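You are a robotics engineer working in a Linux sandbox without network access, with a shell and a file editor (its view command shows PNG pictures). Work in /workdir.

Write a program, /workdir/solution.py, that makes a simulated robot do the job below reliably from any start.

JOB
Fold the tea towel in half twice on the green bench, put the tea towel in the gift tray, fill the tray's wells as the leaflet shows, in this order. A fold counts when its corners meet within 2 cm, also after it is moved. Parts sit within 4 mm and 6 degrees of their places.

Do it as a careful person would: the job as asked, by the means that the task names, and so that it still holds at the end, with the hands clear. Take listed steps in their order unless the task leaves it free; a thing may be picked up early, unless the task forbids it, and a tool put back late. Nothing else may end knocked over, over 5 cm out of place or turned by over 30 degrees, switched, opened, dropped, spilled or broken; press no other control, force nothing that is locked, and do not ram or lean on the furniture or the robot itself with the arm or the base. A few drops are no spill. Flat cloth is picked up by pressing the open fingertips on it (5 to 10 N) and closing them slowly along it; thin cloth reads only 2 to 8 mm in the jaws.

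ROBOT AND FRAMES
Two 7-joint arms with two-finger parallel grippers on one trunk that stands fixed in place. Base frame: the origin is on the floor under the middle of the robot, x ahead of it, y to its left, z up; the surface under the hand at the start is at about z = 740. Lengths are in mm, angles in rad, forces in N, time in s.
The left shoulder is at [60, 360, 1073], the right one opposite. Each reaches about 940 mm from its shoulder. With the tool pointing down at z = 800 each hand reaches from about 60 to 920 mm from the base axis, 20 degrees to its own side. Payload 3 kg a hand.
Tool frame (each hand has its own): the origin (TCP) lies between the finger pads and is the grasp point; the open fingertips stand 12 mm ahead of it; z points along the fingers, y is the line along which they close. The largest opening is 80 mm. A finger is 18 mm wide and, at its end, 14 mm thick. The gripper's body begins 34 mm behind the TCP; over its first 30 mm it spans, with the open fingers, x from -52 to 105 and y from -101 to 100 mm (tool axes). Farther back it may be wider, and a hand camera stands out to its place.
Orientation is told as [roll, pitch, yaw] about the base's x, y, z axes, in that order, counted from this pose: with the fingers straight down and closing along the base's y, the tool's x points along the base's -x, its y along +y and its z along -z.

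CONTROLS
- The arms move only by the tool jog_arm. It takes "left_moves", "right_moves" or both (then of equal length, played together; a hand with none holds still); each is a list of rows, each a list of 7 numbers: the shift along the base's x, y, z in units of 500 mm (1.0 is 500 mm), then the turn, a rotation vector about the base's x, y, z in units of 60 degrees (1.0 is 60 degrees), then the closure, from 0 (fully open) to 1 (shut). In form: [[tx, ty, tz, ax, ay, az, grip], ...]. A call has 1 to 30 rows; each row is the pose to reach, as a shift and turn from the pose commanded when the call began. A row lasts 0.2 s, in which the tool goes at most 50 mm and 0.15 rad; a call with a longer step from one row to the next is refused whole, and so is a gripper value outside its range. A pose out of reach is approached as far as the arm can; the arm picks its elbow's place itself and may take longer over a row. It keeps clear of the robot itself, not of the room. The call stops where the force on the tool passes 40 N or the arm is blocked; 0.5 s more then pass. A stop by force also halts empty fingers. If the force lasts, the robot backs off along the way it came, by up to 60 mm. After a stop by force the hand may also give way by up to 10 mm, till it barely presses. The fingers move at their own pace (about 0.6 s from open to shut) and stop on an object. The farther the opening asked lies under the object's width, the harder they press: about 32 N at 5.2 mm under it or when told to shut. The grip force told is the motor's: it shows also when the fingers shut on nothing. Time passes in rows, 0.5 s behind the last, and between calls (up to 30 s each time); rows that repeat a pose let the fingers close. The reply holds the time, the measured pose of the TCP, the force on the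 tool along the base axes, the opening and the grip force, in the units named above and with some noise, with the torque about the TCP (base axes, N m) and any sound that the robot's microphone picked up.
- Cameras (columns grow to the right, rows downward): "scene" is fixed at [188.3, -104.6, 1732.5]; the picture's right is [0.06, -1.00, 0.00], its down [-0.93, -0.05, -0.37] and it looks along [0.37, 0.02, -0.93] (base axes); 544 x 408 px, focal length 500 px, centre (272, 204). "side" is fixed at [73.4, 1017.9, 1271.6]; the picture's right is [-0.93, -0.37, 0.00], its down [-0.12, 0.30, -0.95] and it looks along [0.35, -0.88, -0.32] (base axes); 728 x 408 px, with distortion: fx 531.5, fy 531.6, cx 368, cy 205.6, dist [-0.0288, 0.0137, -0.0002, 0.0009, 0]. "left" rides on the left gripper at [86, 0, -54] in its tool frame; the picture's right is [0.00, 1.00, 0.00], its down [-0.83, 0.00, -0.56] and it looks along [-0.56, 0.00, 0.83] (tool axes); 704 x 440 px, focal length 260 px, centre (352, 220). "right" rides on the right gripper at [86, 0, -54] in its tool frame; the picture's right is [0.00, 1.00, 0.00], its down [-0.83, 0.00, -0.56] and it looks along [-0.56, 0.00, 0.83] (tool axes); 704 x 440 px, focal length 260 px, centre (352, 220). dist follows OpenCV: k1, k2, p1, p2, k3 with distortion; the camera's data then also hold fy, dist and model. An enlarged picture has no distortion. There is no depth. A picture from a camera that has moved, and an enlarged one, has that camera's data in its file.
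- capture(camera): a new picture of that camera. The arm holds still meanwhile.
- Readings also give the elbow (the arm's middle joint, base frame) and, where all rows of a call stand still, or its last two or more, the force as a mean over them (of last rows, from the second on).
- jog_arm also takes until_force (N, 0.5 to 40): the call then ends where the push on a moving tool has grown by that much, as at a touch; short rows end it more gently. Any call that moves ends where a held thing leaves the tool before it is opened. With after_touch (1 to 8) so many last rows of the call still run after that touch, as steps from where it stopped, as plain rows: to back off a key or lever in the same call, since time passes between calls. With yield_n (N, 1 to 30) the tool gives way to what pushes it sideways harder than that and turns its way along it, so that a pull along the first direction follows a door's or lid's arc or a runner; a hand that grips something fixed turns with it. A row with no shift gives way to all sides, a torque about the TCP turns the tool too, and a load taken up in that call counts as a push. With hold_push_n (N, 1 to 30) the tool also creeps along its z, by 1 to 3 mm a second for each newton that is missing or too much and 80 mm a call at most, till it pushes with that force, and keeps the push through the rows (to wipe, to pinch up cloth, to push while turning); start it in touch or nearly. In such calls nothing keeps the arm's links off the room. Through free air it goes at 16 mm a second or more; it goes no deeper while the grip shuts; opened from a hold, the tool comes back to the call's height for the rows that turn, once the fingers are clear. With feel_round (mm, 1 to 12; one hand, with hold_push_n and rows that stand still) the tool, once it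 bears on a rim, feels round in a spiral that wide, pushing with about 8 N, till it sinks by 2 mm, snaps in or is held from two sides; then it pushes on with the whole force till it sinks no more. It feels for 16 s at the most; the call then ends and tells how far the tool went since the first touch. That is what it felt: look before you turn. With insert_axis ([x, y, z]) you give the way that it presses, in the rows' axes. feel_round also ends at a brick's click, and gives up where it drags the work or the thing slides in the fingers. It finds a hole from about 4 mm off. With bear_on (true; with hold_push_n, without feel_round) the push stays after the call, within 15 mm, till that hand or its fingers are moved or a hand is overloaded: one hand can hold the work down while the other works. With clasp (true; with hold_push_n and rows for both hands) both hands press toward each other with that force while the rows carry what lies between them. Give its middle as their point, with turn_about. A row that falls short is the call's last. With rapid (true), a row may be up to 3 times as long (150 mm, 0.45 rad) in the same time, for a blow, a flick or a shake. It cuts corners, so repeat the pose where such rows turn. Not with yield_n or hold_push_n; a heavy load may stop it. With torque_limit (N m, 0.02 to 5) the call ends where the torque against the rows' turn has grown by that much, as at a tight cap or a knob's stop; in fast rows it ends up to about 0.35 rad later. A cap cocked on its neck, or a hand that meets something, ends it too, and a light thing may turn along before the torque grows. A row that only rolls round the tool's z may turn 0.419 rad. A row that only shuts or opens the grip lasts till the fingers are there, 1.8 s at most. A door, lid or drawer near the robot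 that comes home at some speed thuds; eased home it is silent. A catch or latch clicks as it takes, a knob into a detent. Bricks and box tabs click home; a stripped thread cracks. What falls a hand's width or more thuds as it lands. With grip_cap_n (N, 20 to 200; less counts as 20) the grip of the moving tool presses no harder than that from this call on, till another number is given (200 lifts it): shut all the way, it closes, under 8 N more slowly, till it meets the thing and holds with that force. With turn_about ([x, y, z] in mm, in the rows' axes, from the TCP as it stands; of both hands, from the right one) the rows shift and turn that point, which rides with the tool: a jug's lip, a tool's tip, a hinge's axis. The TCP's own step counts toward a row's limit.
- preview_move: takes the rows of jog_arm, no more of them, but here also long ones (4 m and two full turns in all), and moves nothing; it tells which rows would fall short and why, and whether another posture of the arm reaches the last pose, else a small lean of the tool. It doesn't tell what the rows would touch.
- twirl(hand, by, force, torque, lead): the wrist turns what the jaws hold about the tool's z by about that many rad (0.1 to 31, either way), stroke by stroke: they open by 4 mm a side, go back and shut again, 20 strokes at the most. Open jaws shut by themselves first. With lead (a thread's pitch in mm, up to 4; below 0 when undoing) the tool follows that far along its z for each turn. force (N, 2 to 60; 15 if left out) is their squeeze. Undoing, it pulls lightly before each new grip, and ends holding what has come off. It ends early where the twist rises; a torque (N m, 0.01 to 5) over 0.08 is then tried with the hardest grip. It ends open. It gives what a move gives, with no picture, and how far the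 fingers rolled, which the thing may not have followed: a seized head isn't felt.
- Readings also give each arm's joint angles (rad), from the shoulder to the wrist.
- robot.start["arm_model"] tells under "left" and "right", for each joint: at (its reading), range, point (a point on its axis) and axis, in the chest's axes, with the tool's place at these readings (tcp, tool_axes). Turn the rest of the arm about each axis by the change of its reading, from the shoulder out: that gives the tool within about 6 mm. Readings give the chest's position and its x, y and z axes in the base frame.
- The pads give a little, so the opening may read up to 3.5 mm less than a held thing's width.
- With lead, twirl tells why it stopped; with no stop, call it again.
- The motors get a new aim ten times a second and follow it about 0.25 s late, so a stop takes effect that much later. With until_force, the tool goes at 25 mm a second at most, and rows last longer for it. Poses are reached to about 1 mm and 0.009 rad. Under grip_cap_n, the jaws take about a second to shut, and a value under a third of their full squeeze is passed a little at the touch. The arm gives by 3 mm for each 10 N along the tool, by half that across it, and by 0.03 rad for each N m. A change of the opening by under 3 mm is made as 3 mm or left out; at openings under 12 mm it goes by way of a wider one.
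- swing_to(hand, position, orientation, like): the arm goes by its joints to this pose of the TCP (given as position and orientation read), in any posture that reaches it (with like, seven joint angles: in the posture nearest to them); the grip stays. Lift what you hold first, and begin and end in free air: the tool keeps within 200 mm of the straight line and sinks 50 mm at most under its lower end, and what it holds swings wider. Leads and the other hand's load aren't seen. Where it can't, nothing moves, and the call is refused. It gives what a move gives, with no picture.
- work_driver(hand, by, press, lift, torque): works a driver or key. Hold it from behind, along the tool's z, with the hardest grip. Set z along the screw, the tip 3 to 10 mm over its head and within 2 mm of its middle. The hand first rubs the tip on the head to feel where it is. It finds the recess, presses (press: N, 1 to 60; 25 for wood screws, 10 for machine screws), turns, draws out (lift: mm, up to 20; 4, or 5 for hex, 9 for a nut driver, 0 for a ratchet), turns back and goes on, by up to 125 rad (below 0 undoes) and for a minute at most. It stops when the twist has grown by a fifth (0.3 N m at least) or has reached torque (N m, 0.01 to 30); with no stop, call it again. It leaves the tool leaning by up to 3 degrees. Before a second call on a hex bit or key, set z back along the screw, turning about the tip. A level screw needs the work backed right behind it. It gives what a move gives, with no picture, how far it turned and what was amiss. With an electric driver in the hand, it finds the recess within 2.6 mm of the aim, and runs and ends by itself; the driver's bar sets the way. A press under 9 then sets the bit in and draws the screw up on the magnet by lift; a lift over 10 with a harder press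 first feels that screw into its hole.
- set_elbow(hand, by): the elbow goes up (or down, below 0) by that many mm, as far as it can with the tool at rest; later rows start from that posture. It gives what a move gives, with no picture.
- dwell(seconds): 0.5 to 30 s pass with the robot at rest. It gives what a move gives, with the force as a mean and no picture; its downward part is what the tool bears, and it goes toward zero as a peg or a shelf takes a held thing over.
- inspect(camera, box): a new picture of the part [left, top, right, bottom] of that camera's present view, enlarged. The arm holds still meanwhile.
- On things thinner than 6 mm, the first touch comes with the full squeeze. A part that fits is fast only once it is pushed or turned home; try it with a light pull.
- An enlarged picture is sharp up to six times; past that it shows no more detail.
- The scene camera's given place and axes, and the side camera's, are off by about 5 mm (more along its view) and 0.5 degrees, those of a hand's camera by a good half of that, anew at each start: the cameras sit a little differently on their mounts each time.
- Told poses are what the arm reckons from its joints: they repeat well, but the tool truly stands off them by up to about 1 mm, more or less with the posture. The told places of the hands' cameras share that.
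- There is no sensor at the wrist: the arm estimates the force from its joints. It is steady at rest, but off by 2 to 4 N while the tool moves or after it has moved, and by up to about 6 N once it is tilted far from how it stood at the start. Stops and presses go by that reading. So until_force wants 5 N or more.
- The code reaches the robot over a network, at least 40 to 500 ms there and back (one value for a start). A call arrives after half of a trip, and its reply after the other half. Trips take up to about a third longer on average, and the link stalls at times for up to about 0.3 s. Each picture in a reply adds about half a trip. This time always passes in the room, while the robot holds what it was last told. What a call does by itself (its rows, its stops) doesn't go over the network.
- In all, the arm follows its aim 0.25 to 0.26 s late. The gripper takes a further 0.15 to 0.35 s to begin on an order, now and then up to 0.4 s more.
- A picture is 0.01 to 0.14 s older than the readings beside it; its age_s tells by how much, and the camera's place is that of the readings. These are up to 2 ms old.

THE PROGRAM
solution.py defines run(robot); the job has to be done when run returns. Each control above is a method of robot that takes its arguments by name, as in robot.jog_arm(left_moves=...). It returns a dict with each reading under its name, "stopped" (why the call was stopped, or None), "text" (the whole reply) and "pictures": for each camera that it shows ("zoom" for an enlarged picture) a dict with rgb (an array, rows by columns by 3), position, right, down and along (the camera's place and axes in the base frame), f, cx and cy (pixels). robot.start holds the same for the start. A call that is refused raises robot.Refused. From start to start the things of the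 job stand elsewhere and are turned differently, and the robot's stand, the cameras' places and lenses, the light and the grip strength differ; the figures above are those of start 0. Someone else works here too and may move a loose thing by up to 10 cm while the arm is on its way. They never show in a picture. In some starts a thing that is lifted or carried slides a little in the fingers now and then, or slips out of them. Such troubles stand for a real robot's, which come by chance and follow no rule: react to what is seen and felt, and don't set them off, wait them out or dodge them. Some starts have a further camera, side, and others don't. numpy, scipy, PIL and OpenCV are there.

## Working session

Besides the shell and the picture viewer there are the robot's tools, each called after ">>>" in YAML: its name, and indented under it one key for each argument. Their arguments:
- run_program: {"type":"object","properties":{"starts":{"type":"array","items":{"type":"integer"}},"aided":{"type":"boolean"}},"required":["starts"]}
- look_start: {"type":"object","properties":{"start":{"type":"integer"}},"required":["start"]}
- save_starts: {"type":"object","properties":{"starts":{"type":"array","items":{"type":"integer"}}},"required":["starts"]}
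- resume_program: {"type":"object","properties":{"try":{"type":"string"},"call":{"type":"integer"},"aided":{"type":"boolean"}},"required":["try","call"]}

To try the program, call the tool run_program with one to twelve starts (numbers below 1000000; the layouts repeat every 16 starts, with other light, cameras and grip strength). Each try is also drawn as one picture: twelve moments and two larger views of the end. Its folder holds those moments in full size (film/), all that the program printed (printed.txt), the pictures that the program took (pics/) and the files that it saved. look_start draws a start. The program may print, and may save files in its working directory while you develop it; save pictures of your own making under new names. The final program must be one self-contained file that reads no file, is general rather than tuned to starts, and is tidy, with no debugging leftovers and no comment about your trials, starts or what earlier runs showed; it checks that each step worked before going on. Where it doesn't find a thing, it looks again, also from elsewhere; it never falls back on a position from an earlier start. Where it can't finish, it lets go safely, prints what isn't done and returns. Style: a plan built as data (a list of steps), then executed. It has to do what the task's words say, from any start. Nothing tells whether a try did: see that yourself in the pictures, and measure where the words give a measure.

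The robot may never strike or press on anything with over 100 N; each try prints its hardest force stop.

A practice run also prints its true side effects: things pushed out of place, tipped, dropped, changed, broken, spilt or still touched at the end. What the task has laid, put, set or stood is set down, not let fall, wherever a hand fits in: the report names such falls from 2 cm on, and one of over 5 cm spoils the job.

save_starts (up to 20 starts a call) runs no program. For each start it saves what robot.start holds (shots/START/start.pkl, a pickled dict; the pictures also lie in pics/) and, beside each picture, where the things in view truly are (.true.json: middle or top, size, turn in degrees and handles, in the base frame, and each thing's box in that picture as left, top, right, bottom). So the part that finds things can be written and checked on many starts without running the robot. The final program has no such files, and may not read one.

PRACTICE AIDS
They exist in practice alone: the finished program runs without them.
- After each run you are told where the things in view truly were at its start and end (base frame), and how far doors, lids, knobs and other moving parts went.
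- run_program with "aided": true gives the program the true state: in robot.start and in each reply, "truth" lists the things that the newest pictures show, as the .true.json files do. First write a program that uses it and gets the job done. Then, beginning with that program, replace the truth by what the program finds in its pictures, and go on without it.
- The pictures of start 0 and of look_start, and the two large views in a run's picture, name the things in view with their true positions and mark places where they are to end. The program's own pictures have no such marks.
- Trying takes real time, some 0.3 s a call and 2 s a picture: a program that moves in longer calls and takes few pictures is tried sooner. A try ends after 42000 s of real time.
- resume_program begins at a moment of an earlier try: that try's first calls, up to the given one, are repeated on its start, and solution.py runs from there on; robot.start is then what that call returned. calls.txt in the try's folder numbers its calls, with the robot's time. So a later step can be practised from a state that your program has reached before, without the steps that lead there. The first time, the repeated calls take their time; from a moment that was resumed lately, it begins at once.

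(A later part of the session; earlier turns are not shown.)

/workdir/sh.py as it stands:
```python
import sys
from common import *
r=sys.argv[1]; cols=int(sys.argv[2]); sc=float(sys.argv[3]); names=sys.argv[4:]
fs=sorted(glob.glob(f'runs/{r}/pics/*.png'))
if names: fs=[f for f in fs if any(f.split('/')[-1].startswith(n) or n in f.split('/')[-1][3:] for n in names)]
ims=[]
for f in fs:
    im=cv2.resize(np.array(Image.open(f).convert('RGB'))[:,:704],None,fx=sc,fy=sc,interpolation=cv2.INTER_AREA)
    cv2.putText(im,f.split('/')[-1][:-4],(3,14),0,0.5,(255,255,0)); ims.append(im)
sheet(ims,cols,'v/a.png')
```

```bash
mkdir -p /workdir/src && cd /workdir && cat > src/a_base.py <<'EOF'
"""Fold the tea towel twice, lay it in the gift tray and fill the tray's wells.

Lengths are in mm and angles in rad, in the base frame.  A pose is the vector
[x, y, z, yaw, lean_x, lean_y]: the hand is turned by yaw about the vertical
and its fingers then swing from straight down towards (lean_x, lean_y).
"""
import math

import cv2
import numpy as np
from scipy import ndimage, optimize
from scipy.spatial.transform import Rotation

HANDS = ('left', 'right')
SHOULDER = {'left': np.array([60.0, 360.0]), 'right': np.array([60.0, -360.0])}
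BENCH = 740.0           # height of the bench top
TOUCH = BENCH + 13      # height of the TCP with the fingertips on the bench
REACH = 765.0           # from the shoulder, fingers straight down on the bench
FINGERS_DOWN = np.diag([-1.0, 1.0, -1.0])


class Trouble(Exception):
    """A step did not have the effect that it should have."""


# ---------------------------------------------------------------- geometry

def vec(*values):
    return np.array(values, float)


def norm(v):
    return float(np.linalg.norm(v))


def unit(v):
    return np.asarray(v, float) / max(norm(v), 1e-9)


def heading(angle):
    return vec(math.cos(angle), math.sin(angle))


def angle_of(v):
    return math.atan2(v[1], v[0])


def across(v):
    return vec(-v[1], v[0])


def nearest_turn(angle, to, period=2 * math.pi):
    return angle + period * round((to - angle) / period)


def pose(xy, z, yaw=0.0, lean=(0.0, 0.0)):
    return vec(xy[0], xy[1], z, yaw, lean[0], lean[1])


def shifted(p, dx=0.0, dy=0.0, dz=0.0):
    return p + vec(dx, dy, dz, 0, 0, 0)


def at_height(p, z):
    return shifted(p, dz=z - p[2])


def tool_axes(p):
    turn = Rotation.from_rotvec([p[5], -p[4], 0]) * Rotation.from_rotvec([0, 0, p[3]])
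    return turn.as_matrix() @ FINGERS_DOWN


def read_axes(orientation):
    return Rotation.from_euler('xyz', orientation).as_matrix() @ FINGERS_DOWN


def airborne(hand, xy, z, yaw=0.0):
    """A pose that leans outwards as far as the arm needs to get there."""
    out = np.asarray(xy, float) - SHOULDER[hand]
    limit = np.interp(z, [900, 1100, 1250, 1350], [REACH, 735, 665, 595])
    return pose(xy, z, yaw, unit(out) * np.clip((norm(out) - limit) / 200, 0, 0.7))


# ---------------------------------------------------------------- the robot

class Arms:
    """Moves the hands along poses and keeps their latest readings."""

    def __init__(self, robot):
        self.robot = robot
        self.reading = dict(robot.start)
        self.aim = {hand: pose((0, 0), 0) for hand in HANDS}
        self.aim = {hand: self.measured(hand) for hand in HANDS}
        self.opening = {hand: 80.0 if self.width(hand) > 40 else 0.0 for hand in HANDS}

    def width(self, hand):
        return float(self.reading[hand + '_width'])

    def force(self, hand):
        return np.array(self.reading[hand + '_ft_force'], float)

    def measured(self, hand):
        axes = read_axes(self.reading[hand + '_orientation'])
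        lean = unit(axes[:2, 2]) * math.acos(min(1.0, -axes[2, 2]))
        rest = Rotation.from_rotvec([-lean[1], lean[0], 0]).as_matrix() @ axes
        yaw = nearest_turn(angle_of(-rest[:2, 0]), self.aim[hand][3])
        return vec(*self.reading[hand + '_position'], yaw, *lean)

    def jog(self, steps, **options):
        """One call: steps maps a hand to its rows, each a pose and an opening."""
        moves = {}
        for hand, rows in steps.items():
            start = self.aim[hand]
            back = tool_axes(start).T
            moves[hand + '_moves'] = [
                [*map(float, (p[:3] - start[:3]) / 500),
                 *map(float, Rotation.from_matrix(tool_axes(p) @ back).as_rotvec() / (math.pi / 3)),
                 float(np.clip(1 - opening / 80, 0, 1))]
                for p, opening in rows]
        reply = self.robot.jog_arm(**moves, **options)
        self.reading.update(reply)
        cut_short = reply['stopped'] or 'hold_push_n' in options or 'out of reach' in reply['text']
        for hand, rows in steps.items():
            self.aim[hand], self.opening[hand] = rows[-1][0].copy(), rows[-1][1]
            here = self.measured(hand)
            if 'hold_push_n' in options:
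                self.aim[hand] = shifted(here, dz=-0.3 * max(0.0, self.force(hand)[2]))
            elif cut_short or norm(here[:3] - self.aim[hand][:3]) > 8:
                self.aim[hand] = here
        return reply['stopped']

    def move(self, step=45.0, rest=0, opening=None, options=None, **ways):
        """Takes each named hand through its poses, together; tells what stopped them."""
        ways = {hand: [self.aim[hand], *np.atleast_2d(way)] for hand, way in ways.items()}
        rows = {hand: [] for hand in ways}
        for leg in range(1, len(next(iter(ways.values())))):
            spans = [way[leg] - way[leg - 1] for way in ways.values()]
            count = max(math.ceil(max(norm(s[:3]) / step, (abs(s[3]) + norm(s[4:])) / 0.14, 1))
                        for s in spans)
            for hand, span in zip(ways, spans):
                rows[hand] += [ways[hand][leg - 1] + span * (i + 1) / count for i in range(count)]
        for hand in rows:
            width = self.opening[hand] if opening is None else opening
            rows[hand] = [(p, width) for p in rows[hand] + rows[hand][-1:] * rest]
        while any(rows.values()):
            count = min(30, *(self.rows_in_one_call(hand, rows[hand]) for hand in rows))
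            stopped = self.jog({hand: rows[hand][:count] for hand in rows}, **(options or {}))
            if stopped:
                return stopped
            rows = {hand: rows[hand][count:] for hand in rows}
            if any(r and norm(r[0][0][:3] - self.aim[hand][:3]) > 49 for hand, r in rows.items()):
                return 'out of reach'
        return None

    def rows_in_one_call(self, hand, rows):
        turned = [abs(p[3] - self.aim[hand][3]) > 2.6 for p, _ in rows]
        return turned.index(True) if any(turned) else len(rows)

    def go(self, within=12.0, **how):
        """A move that has to arrive."""
        stopped = self.move(**how)
        for hand in HANDS:
            if hand in how:
                miss = norm(self.measured(hand)[:3] - np.atleast_2d(how[hand])[-1][:3])
                if miss > within:
                    raise Trouble(f'the {hand} hand stayed {miss:.0f} mm short: {stopped}')

    def set_jaws(self, opening, *hands, **options):
        self.jog({hand: [(self.aim[hand], opening)] for hand in hands}, **options)
EOF
cat > exp/s1.py <<'EOF'
def run(robot):
    a=Arms(robot)
    T={}
    def cap(h):
        r=robot.capture(camera=h); a.reading.update(r)
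        for t in r.get('truth',[]): T.setdefault(t['name'],[]).append(t)
        print(h,np.round(a.measured(h),2),r['time'])
    for t in robot.start['truth']: T.setdefault(t['name'],[]).append(t)
    print(a.move(left=pose((400,330),1150),right=pose((400,-200),1150),rest=1))
    cap('left'); cap('right'); robot.capture(camera='scene')
    b=T['green bench'][0]['top']; X0=b[0]-365; by=b[1]
    print(a.move(left=pose((X0+250,by+80),1060,-0.5),right=pose((X0+250,by-400),1060,0.4),rest=1))
    cap('left'); cap('right')
    print(a.move(left=pose((400,450),1100,0),right=pose((X0+230,by-180),1020,0),rest=1))
    cap('right')
    print(a.move(right=pose((X0+150,by-385),930,0),rest=1)); cap('right')
    print(a.move(right=pose((X0+170,by-385),930,math.pi/2),rest=1)); cap('right')
    print(a.move(right=pose((X0+190,by-385),930,math.pi),rest=1)); cap('right')
    print(a.move(right=pose((X0+330,by-250),1000,math.pi,(0.5,0)),rest=1)); cap('right')
    print(a.reading['right_joint angles'])
EOF
cat src/a_base.py exp/s1.py > solution.py
```

```text
(no output)
```

>>> run_program:
  starts: [0,1,2,3,4,5,6,7,8,9,10,11]
  aided: true

```text
start 0: the program crashed; ended at 2 s after 2 calls; force stops 0; side effects: none; picture: runs/017_start0/film.png
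truly, at the start (base frame, mm): tea towel middle [498.0, 166.0, 758.0], its own corners [[425.0, 119.0, 741.0], [477.0, 52.0, 741.0], [505.0, 241.0, 741.0], [437.0, 270.0, 742.0]], 26% lying open; green bench top [695.0, -50.0, 740.0], turned 90.0 degrees; gift tray top [500.0, -293.0, 744.0], turned 90.0 degrees; copper cup middle [760.0, -293.0, 770.0], turned -135.0 degrees; copper cup middle [707.0, -95.0, 770.0], turned 84.0 degrees; tea tin middle [729.0, -210.0, 775.0], turned -135.0 degrees; pocket flask middle [740.0, -418.0, 820.0], turned -178.0 degrees; gift tray middle [500.0, -330.0, 757.0], turned -90.0 degrees
truly, at the end (base frame, mm): tea towel middle [498.0, 166.0, 758.0], its own corners [[425.0, 119.0, 741.0], [477.0, 52.0, 741.0], [505.0, 241.0, 741.0], [437.0, 270.0, 742.0]], 26% lying open; green bench top [695.0, -50.0, 740.0], turned 90.0 degrees; gift tray top [500.0, -293.0, 744.0], turned 90.0 degrees; copper cup middle [760.0, -293.0, 770.0], turned -135.0 degrees; copper cup middle [707.0, -95.0, 770.0], turned 84.0 degrees; tea tin middle [729.0, -210.0, 775.0], turned -135.0 degrees; pocket flask middle [740.0, -418.0, 820.0], turned -178.0 degrees; gift tray middle [500.0, -330.0, 757.0], turned -90.0 degrees
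None
Traceback (most recent call last):
  File "solution.py", line 179, in run
    cap('left'); cap('right'); robot.capture(camera='scene')
    ~~~^^^^^^^^
  File "solution.py", line 176, in cap
    print(h,np.round(a.measured(h),2),r['time'])
                                      ~^^^^^^^^
KeyError: 'time'

start 1: the program crashed; ended at 2 s after 2 calls; force stops 0; side effects: none; picture: runs/017_start1/film.png
truly, at the start (base frame, mm): tea towel middle [582.0, 227.0, 761.0], its own corners [[524.0, 174.0, 741.0], [620.0, 85.0, 760.0], [581.0, 300.0, 741.0], [516.0, 327.0, 741.0]], 23% lying open; green bench top [695.0, 50.0, 740.0], turned 90.0 degrees; gift tray top [500.0, -193.0, 744.0], turned 90.0 degrees; copper cup middle [716.0, -289.0, 770.0], turned -160.0 degrees; copper cup middle [691.0, -25.0, 770.0], turned 61.0 degrees; tea tin middle [722.0, -112.0, 775.0], turned 131.0 degrees; pocket flask middle [613.0, 61.0, 820.0], turned 61.0 degrees; gift tray middle [500.0, -230.0, 757.0], turned -90.0 degrees
truly, at the end (base frame, mm): tea towel middle [582.0, 227.0, 761.0], its own corners [[524.0, 174.0, 741.0], [620.0, 85.0, 760.0], [581.0, 300.0, 741.0], [516.0, 327.0, 741.0]], 23% lying open; green bench top [695.0, 50.0, 740.0], turned 90.0 degrees; gift tray top [500.0, -193.0, 744.0], turned 90.0 degrees; copper cup middle [716.0, -289.0, 770.0], turned -160.0 degrees; copper cup middle [691.0, -25.0, 770.0], turned 61.0 degrees; tea tin middle [722.0, -112.0, 775.0], turned 131.0 degrees; pocket flask middle [613.0, 61.0, 820.0], turned 61.0 degrees; gift tray middle [500.0, -230.0, 757.0], turned -90.0 degrees
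None
Traceback (most recent call last):
  File "solution.py", line 179, in run
    cap('left'); cap('right'); robot.capture(camera='scene')
    ~~~^^^^^^^^
  File "solution.py", line 176, in cap
    print(h,np.round(a.measured(h),2),r['time'])
                                      ~^^^^^^^^
KeyError: 'time'

start 2: the program crashed; ended at 3 s after 2 calls; force stops 0; side effects: none; picture: runs/017_start2/film.png
truly, at the start (base frame, mm): tea towel middle [666.0, 248.0, 759.0], its own corners [[600.0, 189.0, 741.0], [662.0, 140.0, 741.0], [646.0, 372.0, 741.0], [665.0, 402.0, 741.0]], 25% lying open; green bench top [795.0, 50.0, 740.0], turned 90.0 degrees; gift tray top [600.0, -193.0, 744.0], turned 90.0 degrees; copper cup middle [806.0, -86.0, 770.0], turned -12.0 degrees; copper cup middle [777.0, 85.0, 770.0], turned -46.0 degrees; tea tin middle [791.0, -182.0, 775.0], turned -96.0 degrees; pocket flask middle [907.0, -266.0, 820.0], turned -160.0 degrees; gift tray middle [600.0, -230.0, 757.0], turned -90.0 degrees
truly, at the end (base frame, mm): tea towel middle [666.0, 248.0, 759.0], its own corners [[600.0, 189.0, 741.0], [662.0, 140.0, 741.0], [646.0, 372.0, 741.0], [665.0, 402.0, 741.0]], 25% lying open; green bench top [795.0, 50.0, 740.0], turned 90.0 degrees; gift tray top [600.0, -193.0, 744.0], turned 90.0 degrees; copper cup middle [806.0, -86.0, 770.0], turned -12.0 degrees; copper cup middle [777.0, 85.0, 770.0], turned -46.0 degrees; tea tin middle [791.0, -182.0, 775.0], turned -96.0 degrees; pocket flask middle [907.0, -266.0, 820.0], turned -160.0 degrees
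None
Traceback (most recent call last):
  File "solution.py", line 179, in run
    cap('left'); cap('right'); robot.capture(camera='scene')
    ~~~^^^^^^^^
  File "solution.py", line 176, in cap
    print(h,np.round(a.measured(h),2),r['time'])
                                      ~^^^^^^^^
KeyError: 'time'

start 3: the program crashed; ended at 3 s after 2 calls; force stops 0; side effects: none; picture: runs/017_start3/film.png
truly, at the start (base frame, mm): tea towel middle [570.0, 185.0, 756.0], its own corners [[531.0, 103.0, 741.0], [623.0, 82.0, 741.0], [521.0, 299.0, 741.0], [490.0, 235.0, 743.0]], 27% lying open; green bench top [795.0, 0.0, 740.0], turned 90.0 degrees; gift tray top [600.0, -243.0, 744.0], turned 90.0 degrees; copper cup middle [926.0, -311.0, 770.0], turned -48.0 degrees; copper cup middle [694.0, -3.0, 770.0], turned 41.0 degrees; tea tin middle [827.0, -456.0, 775.0], turned 28.0 degrees; pocket flask middle [841.0, -196.0, 820.0], turned 140.0 degrees; gift tray middle [600.0, -280.0, 757.0], turned -90.0 degrees
truly, at the end (base frame, mm): tea towel middle [570.0, 185.0, 756.0], its own corners [[531.0, 103.0, 741.0], [623.0, 82.0, 741.0], [521.0, 299.0, 741.0], [490.0, 235.0, 743.0]], 27% lying open; green bench top [795.0, 0.0, 740.0], turned 90.0 degrees; gift tray top [600.0, -243.0, 744.0], turned 90.0 degrees; copper cup middle [926.0, -311.0, 770.0], turned -48.0 degrees; copper cup middle [694.0, -3.0, 770.0], turned 41.0 degrees; tea tin middle [827.0, -456.0, 775.0], turned 28.0 degrees; pocket flask middle [841.0, -196.0, 820.0], turned 140.0 degrees
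None
Traceback (most recent call last):
  File "solution.py", line 179, in run
    cap('left'); cap('right'); robot.capture(camera='scene')
    ~~~^^^^^^^^
  File "solution.py", line 176, in cap
    print(h,np.round(a.measured(h),2),r['time'])
                                      ~^^^^^^^^
KeyError: 'time'

start 4: the program crashed; ended at 3 s after 2 calls; force stops 0; side effects: none; picture: runs/017_start4/film.png
truly, at the start (base frame, mm): tea towel middle [423.0, 206.0, 757.0], its own corners [[384.0, 123.0, 741.0], [470.0, 92.0, 741.0], [375.0, 312.0, 741.0], [327.0, 231.0, 748.0]], 29% lying open; green bench top [595.0, 50.0, 740.0], turned 90.0 degrees; gift tray top [400.0, -193.0, 744.0], turned 90.0 degrees; copper cup middle [655.0, -164.0, 770.0], turned 138.0 degrees; copper cup middle [638.0, 12.0, 770.0], turned -98.0 degrees; tea tin middle [488.0, -7.0, 775.0], turned 15.0 degrees; pocket flask middle [666.0, -290.0, 820.0], turned -115.0 degrees; gift tray middle [400.0, -230.0, 757.0], turned -90.0 degrees; large mug box middle [890.0, -390.0, 840.0], turned -88.0 degrees; gift leaflet middle [842.0, -62.0, 873.0], turned -93.0 degrees; large mug box middle [890.0, -500.0, 840.0], turned -91.0 degrees
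truly, at the end (base frame, mm): tea towel middle [423.0, 206.0, 757.0], its own corners [[384.0, 123.0, 741.0], [470.0, 92.0, 741.0], [375.0, 312.0, 741.0], [327.0, 231.0, 748.0]], 29% lying open; green bench top [595.0, 50.0, 740.0], turned 90.0 degrees; gift tray top [400.0, -193.0, 744.0], turned 90.0 degrees; copper cup middle [655.0, -164.0, 770.0], turned 138.0 degrees; copper cup middle [638.0, 12.0, 770.0], turned -98.0 degrees; tea tin middle [488.0, -7.0, 775.0], turned 15.0 degrees; pocket flask middle [666.0, -290.0, 820.0], turned -115.0 degrees; gift tray middle [400.0, -230.0, 757.0], turned -90.0 degrees
None
Traceback (most recent call last):
  File "solution.py", line 179, in run
    cap('left'); cap('right'); robot.capture(camera='scene')
    ~~~^^^^^^^^
  File "solution.py", line 176, in cap
    print(h,np.round(a.measured(h),2),r['time'])
                                      ~^^^^^^^^
KeyError: 'time'

start 5: the program crashed; ended at 3 s after 2 calls; force stops 0; side effects: none; picture: runs/017_start5/film.png
truly, at the start (base frame, mm): tea towel middle [630.0, 260.0, 760.0], its own corners [[572.0, 206.0, 741.0], [625.0, 151.0, 745.0], [634.0, 377.0, 741.0], [561.0, 389.0, 741.0]], 26% lying open; green bench top [745.0, 0.0, 740.0], turned 90.0 degrees; gift tray top [550.0, -243.0, 744.0], turned 90.0 degrees; copper cup middle [668.0, 50.0, 770.0], turned -118.0 degrees; copper cup middle [748.0, -81.0, 770.0], turned 30.0 degrees; tea tin middle [806.0, 41.0, 775.0], turned -99.0 degrees; pocket flask middle [802.0, -286.0, 820.0], turned 8.0 degrees; gift tray middle [550.0, -280.0, 757.0], turned -90.0 degrees
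truly, at the end (base frame, mm): tea towel middle [630.0, 260.0, 760.0], its own corners [[572.0, 206.0, 741.0], [625.0, 151.0, 745.0], [634.0, 377.0, 741.0], [561.0, 389.0, 741.0]], 26% lying open; green bench top [745.0, 0.0, 740.0], turned 90.0 degrees; gift tray top [550.0, -243.0, 744.0], turned 90.0 degrees; copper cup middle [668.0, 50.0, 770.0], turned -118.0 degrees; copper cup middle [748.0, -81.0, 770.0], turned 30.0 degrees; tea tin middle [806.0, 41.0, 775.0], turned -99.0 degrees; pocket flask middle [802.0, -286.0, 820.0], turned 8.0 degrees; gift tray middle [550.0, -280.0, 757.0], turned -90.0 degrees
None
Traceback (most recent call last):
  File "solution.py", line 179, in run
    cap('left'); cap('right'); robot.capture(camera='scene')
    ~~~^^^^^^^^
  File "solution.py", line 176, in cap
    print(h,np.round(a.measured(h),2),r['time'])
                                      ~^^^^^^^^
KeyError: 'time'

start 6: the program crashed; ended at 2 s after 2 calls; force stops 0; side effects: none; picture: runs/017_start6/film.png
truly, at the start (base frame, mm): tea towel middle [489.0, 156.0, 758.0], its own corners [[401.0, 120.0, 741.0], [460.0, 44.0, 741.0], [519.0, 269.0, 741.0], [532.0, 320.0, 741.0]], 28% lying open; green bench top [695.0, -50.0, 740.0], turned 90.0 degrees; gift tray top [500.0, -293.0, 744.0], turned 90.0 degrees; copper cup middle [791.0, -47.0, 770.0], turned 67.0 degrees; copper cup middle [595.0, -81.0, 770.0], turned 21.0 degrees; tea tin middle [729.0, -365.0, 775.0], turned -179.0 degrees; pocket flask middle [743.0, -196.0, 820.0], turned 31.0 degrees; gift tray middle [500.0, -330.0, 757.0], turned -90.0 degrees
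truly, at the end (base frame, mm): tea towel middle [489.0, 156.0, 758.0], its own corners [[401.0, 120.0, 741.0], [460.0, 44.0, 741.0], [519.0, 269.0, 741.0], [532.0, 320.0, 741.0]], 28% lying open; green bench top [695.0, -50.0, 740.0], turned 90.0 degrees; gift tray top [500.0, -293.0, 744.0], turned 90.0 degrees; copper cup middle [791.0, -47.0, 770.0], turned 67.0 degrees; copper cup middle [595.0, -81.0, 770.0], turned 21.0 degrees; tea tin middle [729.0, -365.0, 775.0], turned -179.0 degrees; pocket flask middle [743.0, -196.0, 820.0], turned 31.0 degrees; gift tray middle [500.0, -330.0, 757.0], turned -90.0 degrees
None
Traceback (most recent call last):
  File "solution.py", line 179, in run
    cap('left'); cap('right'); robot.capture(camera='scene')
    ~~~^^^^^^^^
  File "solution.py", line 176, in cap
    print(h,np.round(a.measured(h),2),r['time'])
                                      ~^^^^^^^^
KeyError: 'time'

start 7: the program crashed; ended at 3 s after 2 calls; force stops 0; side effects: none; picture: runs/017_start7/film.png
truly, at the start (base frame, mm): tea towel middle [551.0, 345.0, 758.0], its own corners [[474.0, 295.0, 741.0], [547.0, 245.0, 741.0], [571.0, 462.0, 741.0], [491.0, 441.0, 748.0]], 27% lying open; green bench top [645.0, 100.0, 740.0], turned 90.0 degrees; gift tray top [450.0, -143.0, 744.0], turned 90.0 degrees; copper cup middle [656.0, -19.0, 770.0], turned 32.0 degrees; copper cup middle [499.0, 68.0, 770.0], turned -149.0 degrees; tea tin middle [680.0, -127.0, 775.0], turned 78.0 degrees; pocket flask middle [647.0, -230.0, 820.0], turned -120.0 degrees; gift tray middle [450.0, -180.0, 757.0], turned -90.0 degrees; large mug box middle [940.0, -340.0, 840.0], turned -88.0 degrees; gift leaflet middle [871.0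, 71.0, 873.0], turned -81.0 degrees; large mug box middle [940.0, -450.0, 840.0], turned -91.0 degrees
truly, at the end (base frame, mm): tea towel middle [551.0, 345.0, 758.0], its own corners [[474.0, 295.0, 741.0], [547.0, 245.0, 741.0], [571.0, 462.0, 741.0], [491.0, 441.0, 748.0]], 27% lying open; green bench top [645.0, 100.0, 740.0], turned 90.0 degrees; gift tray top [450.0, -143.0, 744.0], turned 90.0 degrees; copper cup middle [656.0, -19.0, 770.0], turned 32.0 degrees; copper cup middle [499.0, 68.0, 770.0], turned -149.0 degrees; tea tin middle [680.0, -127.0, 775.0], turned 78.0 degrees; pocket flask middle [647.0, -230.0, 820.0], turned -120.0 degrees; gift tray middle [450.0, -180.0, 757.0], turned -90.0 degrees
None
Traceback (most recent call last):
  File "solution.py", line 179, in run
    cap('left'); cap('right'); robot.capture(camera='scene')
    ~~~^^^^^^^^
  File "solution.py", line 176, in cap
    print(h,np.round(a.measured(h),2),r['time'])
                                      ~^^^^^^^^
KeyError: 'time'

start 8: the program crashed; ended at 2 s after 2 calls; force stops 0; side effects: none; picture: runs/017_start8/film.png
truly, at the start (base frame, mm): tea towel middle [589.0, 253.0, 759.0], its own corners [[551.0, 177.0, 741.0], [627.0, 156.0, 741.0], [574.0, 331.0, 741.0], [508.0, 360.0, 741.0]], 26% lying open; green bench top [745.0, 0.0, 740.0], turned 90.0 degrees; gift tray top [550.0, -243.0, 744.0], turned 90.0 degrees; copper cup middle [661.0, -60.0, 770.0], turned 137.0 degrees; copper cup middle [758.0, -225.0, 770.0], turned -139.0 degrees; tea tin middle [805.0, -10.0, 775.0], turned 116.0 degrees; pocket flask middle [778.0, -418.0, 820.0], turned 134.0 degrees; gift tray middle [550.0, -280.0, 757.0], turned -90.0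 degrees
truly, at the end (base frame, mm): tea towel middle [589.0, 253.0, 759.0], its own corners [[551.0, 177.0, 741.0], [627.0, 156.0, 741.0], [574.0, 331.0, 741.0], [508.0, 360.0, 741.0]], 26% lying open; green bench top [745.0, 0.0, 740.0], turned 90.0 degrees; gift tray top [550.0, -243.0, 744.0], turned 90.0 degrees; copper cup middle [661.0, -60.0, 770.0], turned 137.0 degrees; copper cup middle [758.0, -225.0, 770.0], turned -139.0 degrees; tea tin middle [805.0, -10.0, 775.0], turned 116.0 degrees; pocket flask middle [778.0, -418.0, 820.0], turned 134.0 degrees; gift tray middle [550.0, -280.0, 757.0], turned -90.0 degrees
None
Traceback (most recent call last):
  File "solution.py", line 179, in run
    cap('left'); cap('right'); robot.capture(camera='scene')
    ~~~^^^^^^^^
  File "solution.py", line 176, in cap
    print(h,np.round(a.measured(h),2),r['time'])
                                      ~^^^^^^^^
KeyError: 'time'

start 9: the program crashed; ended at 3 s after 2 calls; force stops 0; side effects: none; picture: runs/017_start9/film.png
truly, at the start (base frame, mm): tea towel middle [618.0, 42.0, 757.0], its own corners [[529.0, 1.0, 741.0], [578.0, -72.0, 741.0], [660.0, 151.0, 741.0], [642.0, 190.0, 741.0]], 26% lying open; green bench top [795.0, -100.0, 740.0], turned 90.0 degrees; gift tray top [600.0, -343.0, 744.0], turned 90.0 degrees; copper cup middle [803.0, -202.0, 770.0], turned -45.0 degrees; copper cup middle [733.0, -113.0, 770.0], turned -43.0 degrees; tea tin middle [883.0, -505.0, 775.0], turned 59.0 degrees; pocket flask middle [805.0, -439.0, 820.0], turned 115.0 degrees; gift tray middle [600.0, -380.0, 757.0], turned -90.0 degrees
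truly, at the end (base frame, mm): tea towel middle [618.0, 42.0, 757.0], its own corners [[529.0, 1.0, 741.0], [578.0, -72.0, 741.0], [660.0, 151.0, 741.0], [642.0, 190.0, 741.0]], 26% lying open; green bench top [795.0, -100.0, 740.0], turned 90.0 degrees; gift tray top [600.0, -343.0, 744.0], turned 90.0 degrees; copper cup middle [803.0, -202.0, 770.0], turned -45.0 degrees; copper cup middle [733.0, -113.0, 770.0], turned -43.0 degrees; tea tin middle [883.0, -505.0, 775.0], turned 59.0 degrees; pocket flask middle [805.0, -439.0, 820.0], turned 115.0 degrees
None
Traceback (most recent call last):
  File "solution.py", line 179, in run
    cap('left'); cap('right'); robot.capture(camera='scene')
    ~~~^^^^^^^^
  File "solution.py", line 176, in cap
    print(h,np.round(a.measured(h),2),r['time'])
                                      ~^^^^^^^^
KeyError: 'time'

start 10: the program crashed; ended at 2 s after 2 calls; force stops 0; side effects: none; picture: runs/017_start10/film.png
truly, at the start (base frame, mm): tea towel middle [442.0, 311.0, 760.0], its own corners [[369.0, 253.0, 741.0], [430.0, 189.0, 743.0], [471.0, 426.0, 741.0], [377.0, 399.0, 741.0]], 25% lying open; green bench top [645.0, 100.0, 740.0], turned 90.0 degrees; gift tray top [450.0, -143.0, 744.0], turned 90.0 degrees; copper cup middle [710.0, -24.0, 770.0], turned 68.0 degrees; copper cup middle [703.0, -132.0, 770.0], turned 119.0 degrees; tea tin middle [498.0, 55.0, 775.0], turned 158.0 degrees; pocket flask middle [541.0, 152.0, 820.0], turned -77.0 degrees; gift tray middle [450.0, -180.0, 757.0], turned -90.0 degrees; gift leaflet middle [871.0, 0.0, 873.0], turned -91.0 degrees; large mug box middle [940.0, -340.0, 840.0], turned -88.0 degrees
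truly, at the end (base frame, mm): tea towel middle [442.0, 311.0, 760.0], its own corners [[369.0, 253.0, 741.0], [430.0, 189.0, 743.0], [471.0, 426.0, 741.0], [377.0, 399.0, 741.0]], 25% lying open; green bench top [645.0, 100.0, 740.0], turned 90.0 degrees; gift tray top [450.0, -143.0, 744.0], turned 90.0 degrees; copper cup middle [710.0, -24.0, 770.0], turned 68.0 degrees; copper cup middle [703.0, -132.0, 770.0], turned 119.0 degrees; tea tin middle [498.0, 55.0, 775.0], turned 158.0 degrees; pocket flask middle [541.0, 152.0, 820.0], turned -77.0 degrees; gift tray middle [450.0, -180.0, 757.0], turned -90.0 degrees
None
Traceback (most recent call last):
  File "solution.py", line 179, in run
    cap('left'); cap('right'); robot.capture(camera='scene')
    ~~~^^^^^^^^
  File "solution.py", line 176, in cap
    print(h,np.round(a.measured(h),2),r['time'])
                                      ~^^^^^^^^
KeyError: 'time'

start 11: the program crashed; ended at 3 s after 2 calls; force stops 0; side effects: none; picture: runs/017_start11/film.png
truly, at the start (base frame, mm): tea towel middle [606.0, 225.0, 758.0], its own corners [[545.0, 158.0, 741.0], [632.0, 135.0, 741.0], [597.0, 332.0, 741.0], [502.0, 306.0, 742.0]], 28% lying open; green bench top [795.0, -50.0, 740.0], turned 90.0 degrees; gift tray top [600.0, -293.0, 744.0], turned 90.0 degrees; copper cup middle [757.0, -24.0, 770.0], turned 55.0 degrees; copper cup middle [896.0, -395.0, 770.0], turned 104.0 degrees; tea tin middle [797.0, -207.0, 775.0], turned 108.0 degrees; pocket flask middle [798.0, -325.0, 820.0], turned 95.0 degrees; gift tray middle [600.0, -330.0, 757.0], turned -90.0 degrees; gift leaflet middle [957.0, -23.0, 873.0], turned -89.0 degrees
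truly, at the end (base frame, mm): tea towel middle [606.0, 225.0, 758.0], its own corners [[545.0, 158.0, 741.0], [632.0, 135.0, 741.0], [597.0, 332.0, 741.0], [502.0, 306.0, 742.0]], 28% lying open; green bench top [795.0, -50.0, 740.0], turned 90.0 degrees; gift tray top [600.0, -293.0, 744.0], turned 90.0 degrees; copper cup middle [757.0, -24.0, 770.0], turned 55.0 degrees; copper cup middle [896.0, -395.0, 770.0], turned 104.0 degrees; tea tin middle [797.0, -207.0, 775.0], turned 108.0 degrees; pocket flask middle [798.0, -325.0, 820.0], turned 95.0 degrees
None
Traceback (most recent call last):
  File "solution.py", line 179, in run
    cap('left'); cap('right'); robot.capture(camera='scene')
    ~~~^^^^^^^^
  File "solution.py", line 176, in cap
    print(h,np.round(a.measured(h),2),r['time'])
                                      ~^^^^^^^^
KeyError: 'time'
```

```bash
cd /workdir && rm -rf runs/017_start* && sed -i "s/; a.reading.update(r)//; s/        print(h,np.round(a.measured(h),2),r\['time'\])/        pass/" exp/s1.py && sed -i "s/print(a.move(\(.*\),rest=1))/mv(\1)/" exp/s1.py && sed -i "s/^    T={}/    T={}\n    def mv(**k):\n        s=a.move(rest=1,**k); e=max(norm(a.measured(h)-k[h]) for h in k)\n        if s or e>2: print(s,round(e,1))/; /joint angles/d" exp/s1.py && cat exp/s1.py && cat src/a_base.py exp/s1.py > solution.py
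```

```text
def run(robot):
    a=Arms(robot)
    T={}
    def mv(**k):
        s=a.move(rest=1,**k); e=max(norm(a.measured(h)-k[h]) for h in k)
        if s or e>2: print(s,round(e,1))
    def cap(h):
        r=robot.capture(camera=h)
        for t in r.get('truth',[]): T.setdefault(t['name'],[]).append(t)
        pass
    for t in robot.start['truth']: T.setdefault(t['name'],[]).append(t)
    mv(left=pose((400,330),1150),right=pose((400,-200),1150))
    cap('left'); cap('right'); robot.capture(camera='scene')
    b=T['green bench'][0]['top']; X0=b[0]-365; by=b[1]
    mv(left=pose((X0+250,by+80),1060,-0.5),right=pose((X0+250,by-400),1060,0.4))
    cap('left'); cap('right')
    mv(left=pose((400,450),1100,0),right=pose((X0+230,by-180),1020,0))
    cap('right')
    mv(right=pose((X0+150,by-385),930,0)); cap('right')
    mv(right=pose((X0+170,by-385),930,math.pi/2)); cap('right')
    mv(right=pose((X0+190,by-385),930,math.pi)); cap('right')
    mv(right=pose((X0+330,by-250),1000,math.pi,(0.5,0))); cap('right')
```

>>> run_program:
  starts: [12]
  aided: true

```text
start 12: the program ran to its end; ended at 21 s after 17 calls; force stops 0; side effects: none; picture: runs/018_start12/film.png
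truly, at the start (base frame, mm): tea towel middle [414.0, 227.0, 755.0], its own corners [[376.0, 155.0, 741.0], [448.0, 114.0, 745.0], [373.0, 339.0, 741.0], [305.0, 349.0, 741.0]], 30% lying open; green bench top [645.0, 0.0, 740.0], turned 90.0 degrees; gift tray top [450.0, -243.0, 744.0], turned 90.0 degrees; copper cup middle [716.0, -53.0, 770.0], turned -96.0 degrees; copper cup middle [708.0, -138.0, 770.0], turned 49.0 degrees; tea tin middle [730.0, -265.0, 775.0], turned 8.0 degrees; pocket flask middle [619.0, -82.0, 820.0], turned 153.0 degrees; gift tray middle [450.0, -280.0, 757.0], turned -90.0 degrees; gift leaflet middle [900.0, -50.0, 873.0], turned -90.0 degrees; large mug box middle [940.0, -440.0, 840.0], turned -88.0 degrees
truly, at the end (base frame, mm): tea towel middle [414.0, 227.0, 755.0], its own corners [[376.0, 155.0, 741.0], [448.0, 114.0, 745.0], [373.0, 339.0, 741.0], [305.0, 349.0, 741.0]], 30% lying open; green bench top [645.0, 0.0, 740.0], turned 90.0 degrees; gift tray top [450.0, -243.0, 744.0], turned 90.0 degrees; copper cup middle [716.0, -53.0, 770.0], turned -96.0 degrees; copper cup middle [708.0, -138.0, 770.0], turned 49.0 degrees; tea tin middle [730.0, -265.0, 775.0], turned 8.0 degrees; pocket flask middle [619.0, -82.0, 820.0], turned 153.0 degrees; gift tray middle [450.0, -280.0, 757.0], turned -90.0 degrees; gift leaflet middle [900.0, -50.0, 873.0], turned -90.0 degrees; large mug box middle [940.0, -440.0, 840.0], turned -88.0 degrees
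```

```bash
cd /workdir; python sh.py $(ls runs | tail -1) 3 0.7
```

```text
(no output)
```

View /workdir/v/a.png

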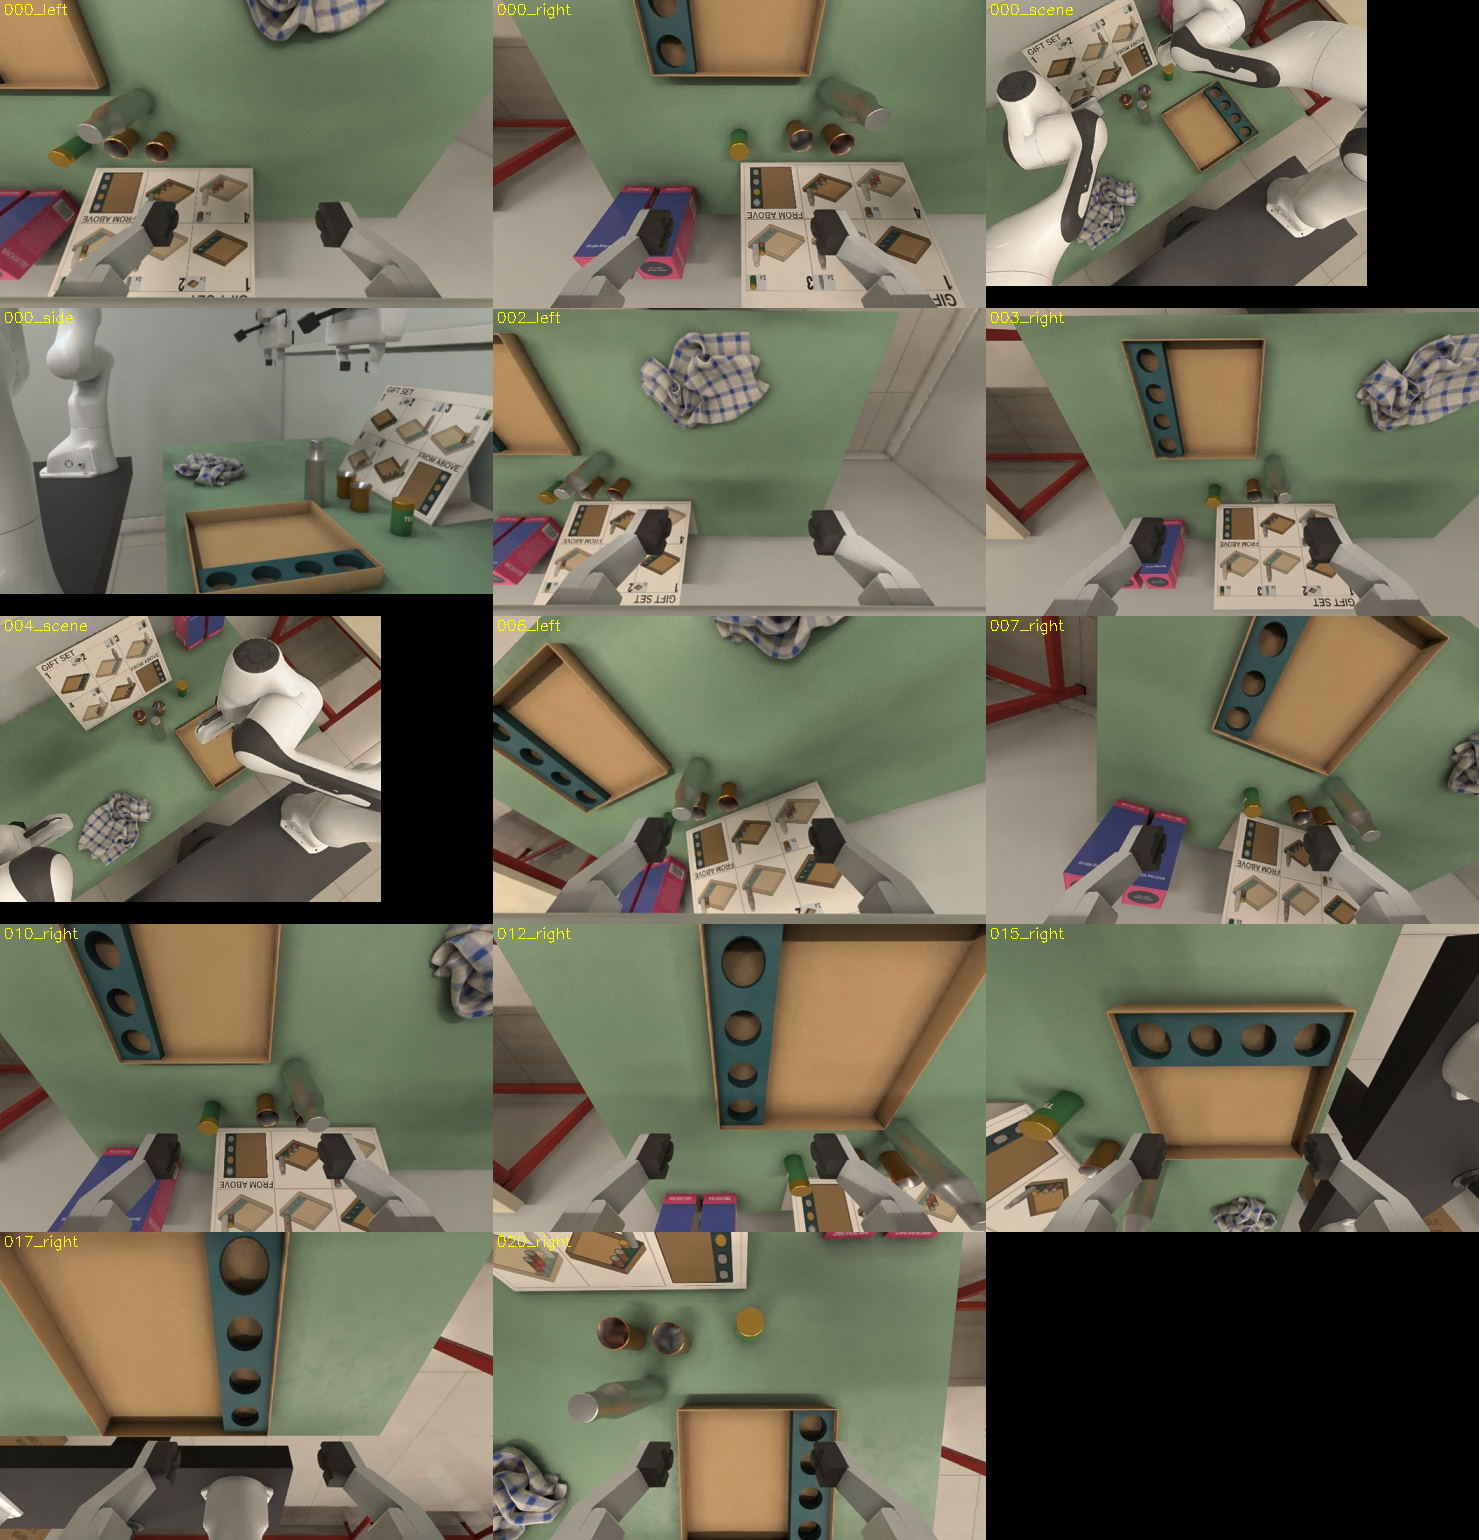

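```bash
cd /workdir && cat > exp/s1.py <<'EOF'
def run(robot):
    a=Arms(robot)
    T={}
    def mv(**k):
        s=a.move(rest=1,**k); e=max(norm(a.measured(h)-k[h]) for h in k)
        if s or e>2: print(s,round(e,1))
    def cap(h):
        r=robot.capture(camera=h)
    for t in robot.start['truth']: T.setdefault(t['name'],[]).append(t)
    mv(left=pose((370,450),1150,0,(-.12,0)),right=pose((370,-170),1150,0,(-.12,0)))
    cap('left'); cap('right')
    b=T['green bench'][0]['top']; X0=b[0]-365; by=b[1]
    mv(right=pose((X0+150,by-385),950,0)); cap('right')
    mv(right=pose((X0+170,by-385),950,math.pi/2)); cap('right')
    mv(right=pose((X0+190,by-385),950,math.pi)); cap('right')
    mv(right=pose((X0+330,by-340),1050,math.pi,(0.5,0))); cap('right')
    mv(right=pose((X0+330,by-70),1050,math.pi,(0.5,0))); cap('right')
    mv(right=pose((X0+200,by-200),1050,math.pi,(0.5,0))); cap('right')
    mv(left=pose((X0+200,by+200),1000,0),right=pose((400,-350),1050,0)); cap('left')
    mv(left=pose((X0+200,by+100),1000,-math.pi/2)); cap('left')
    mv(left=pose((X0+250,by+150),1000,-math.pi,(0.3,0))); cap('left')
EOF
cat src/a_base.py exp/s1.py > solution.py
```

```text
(no output)
```

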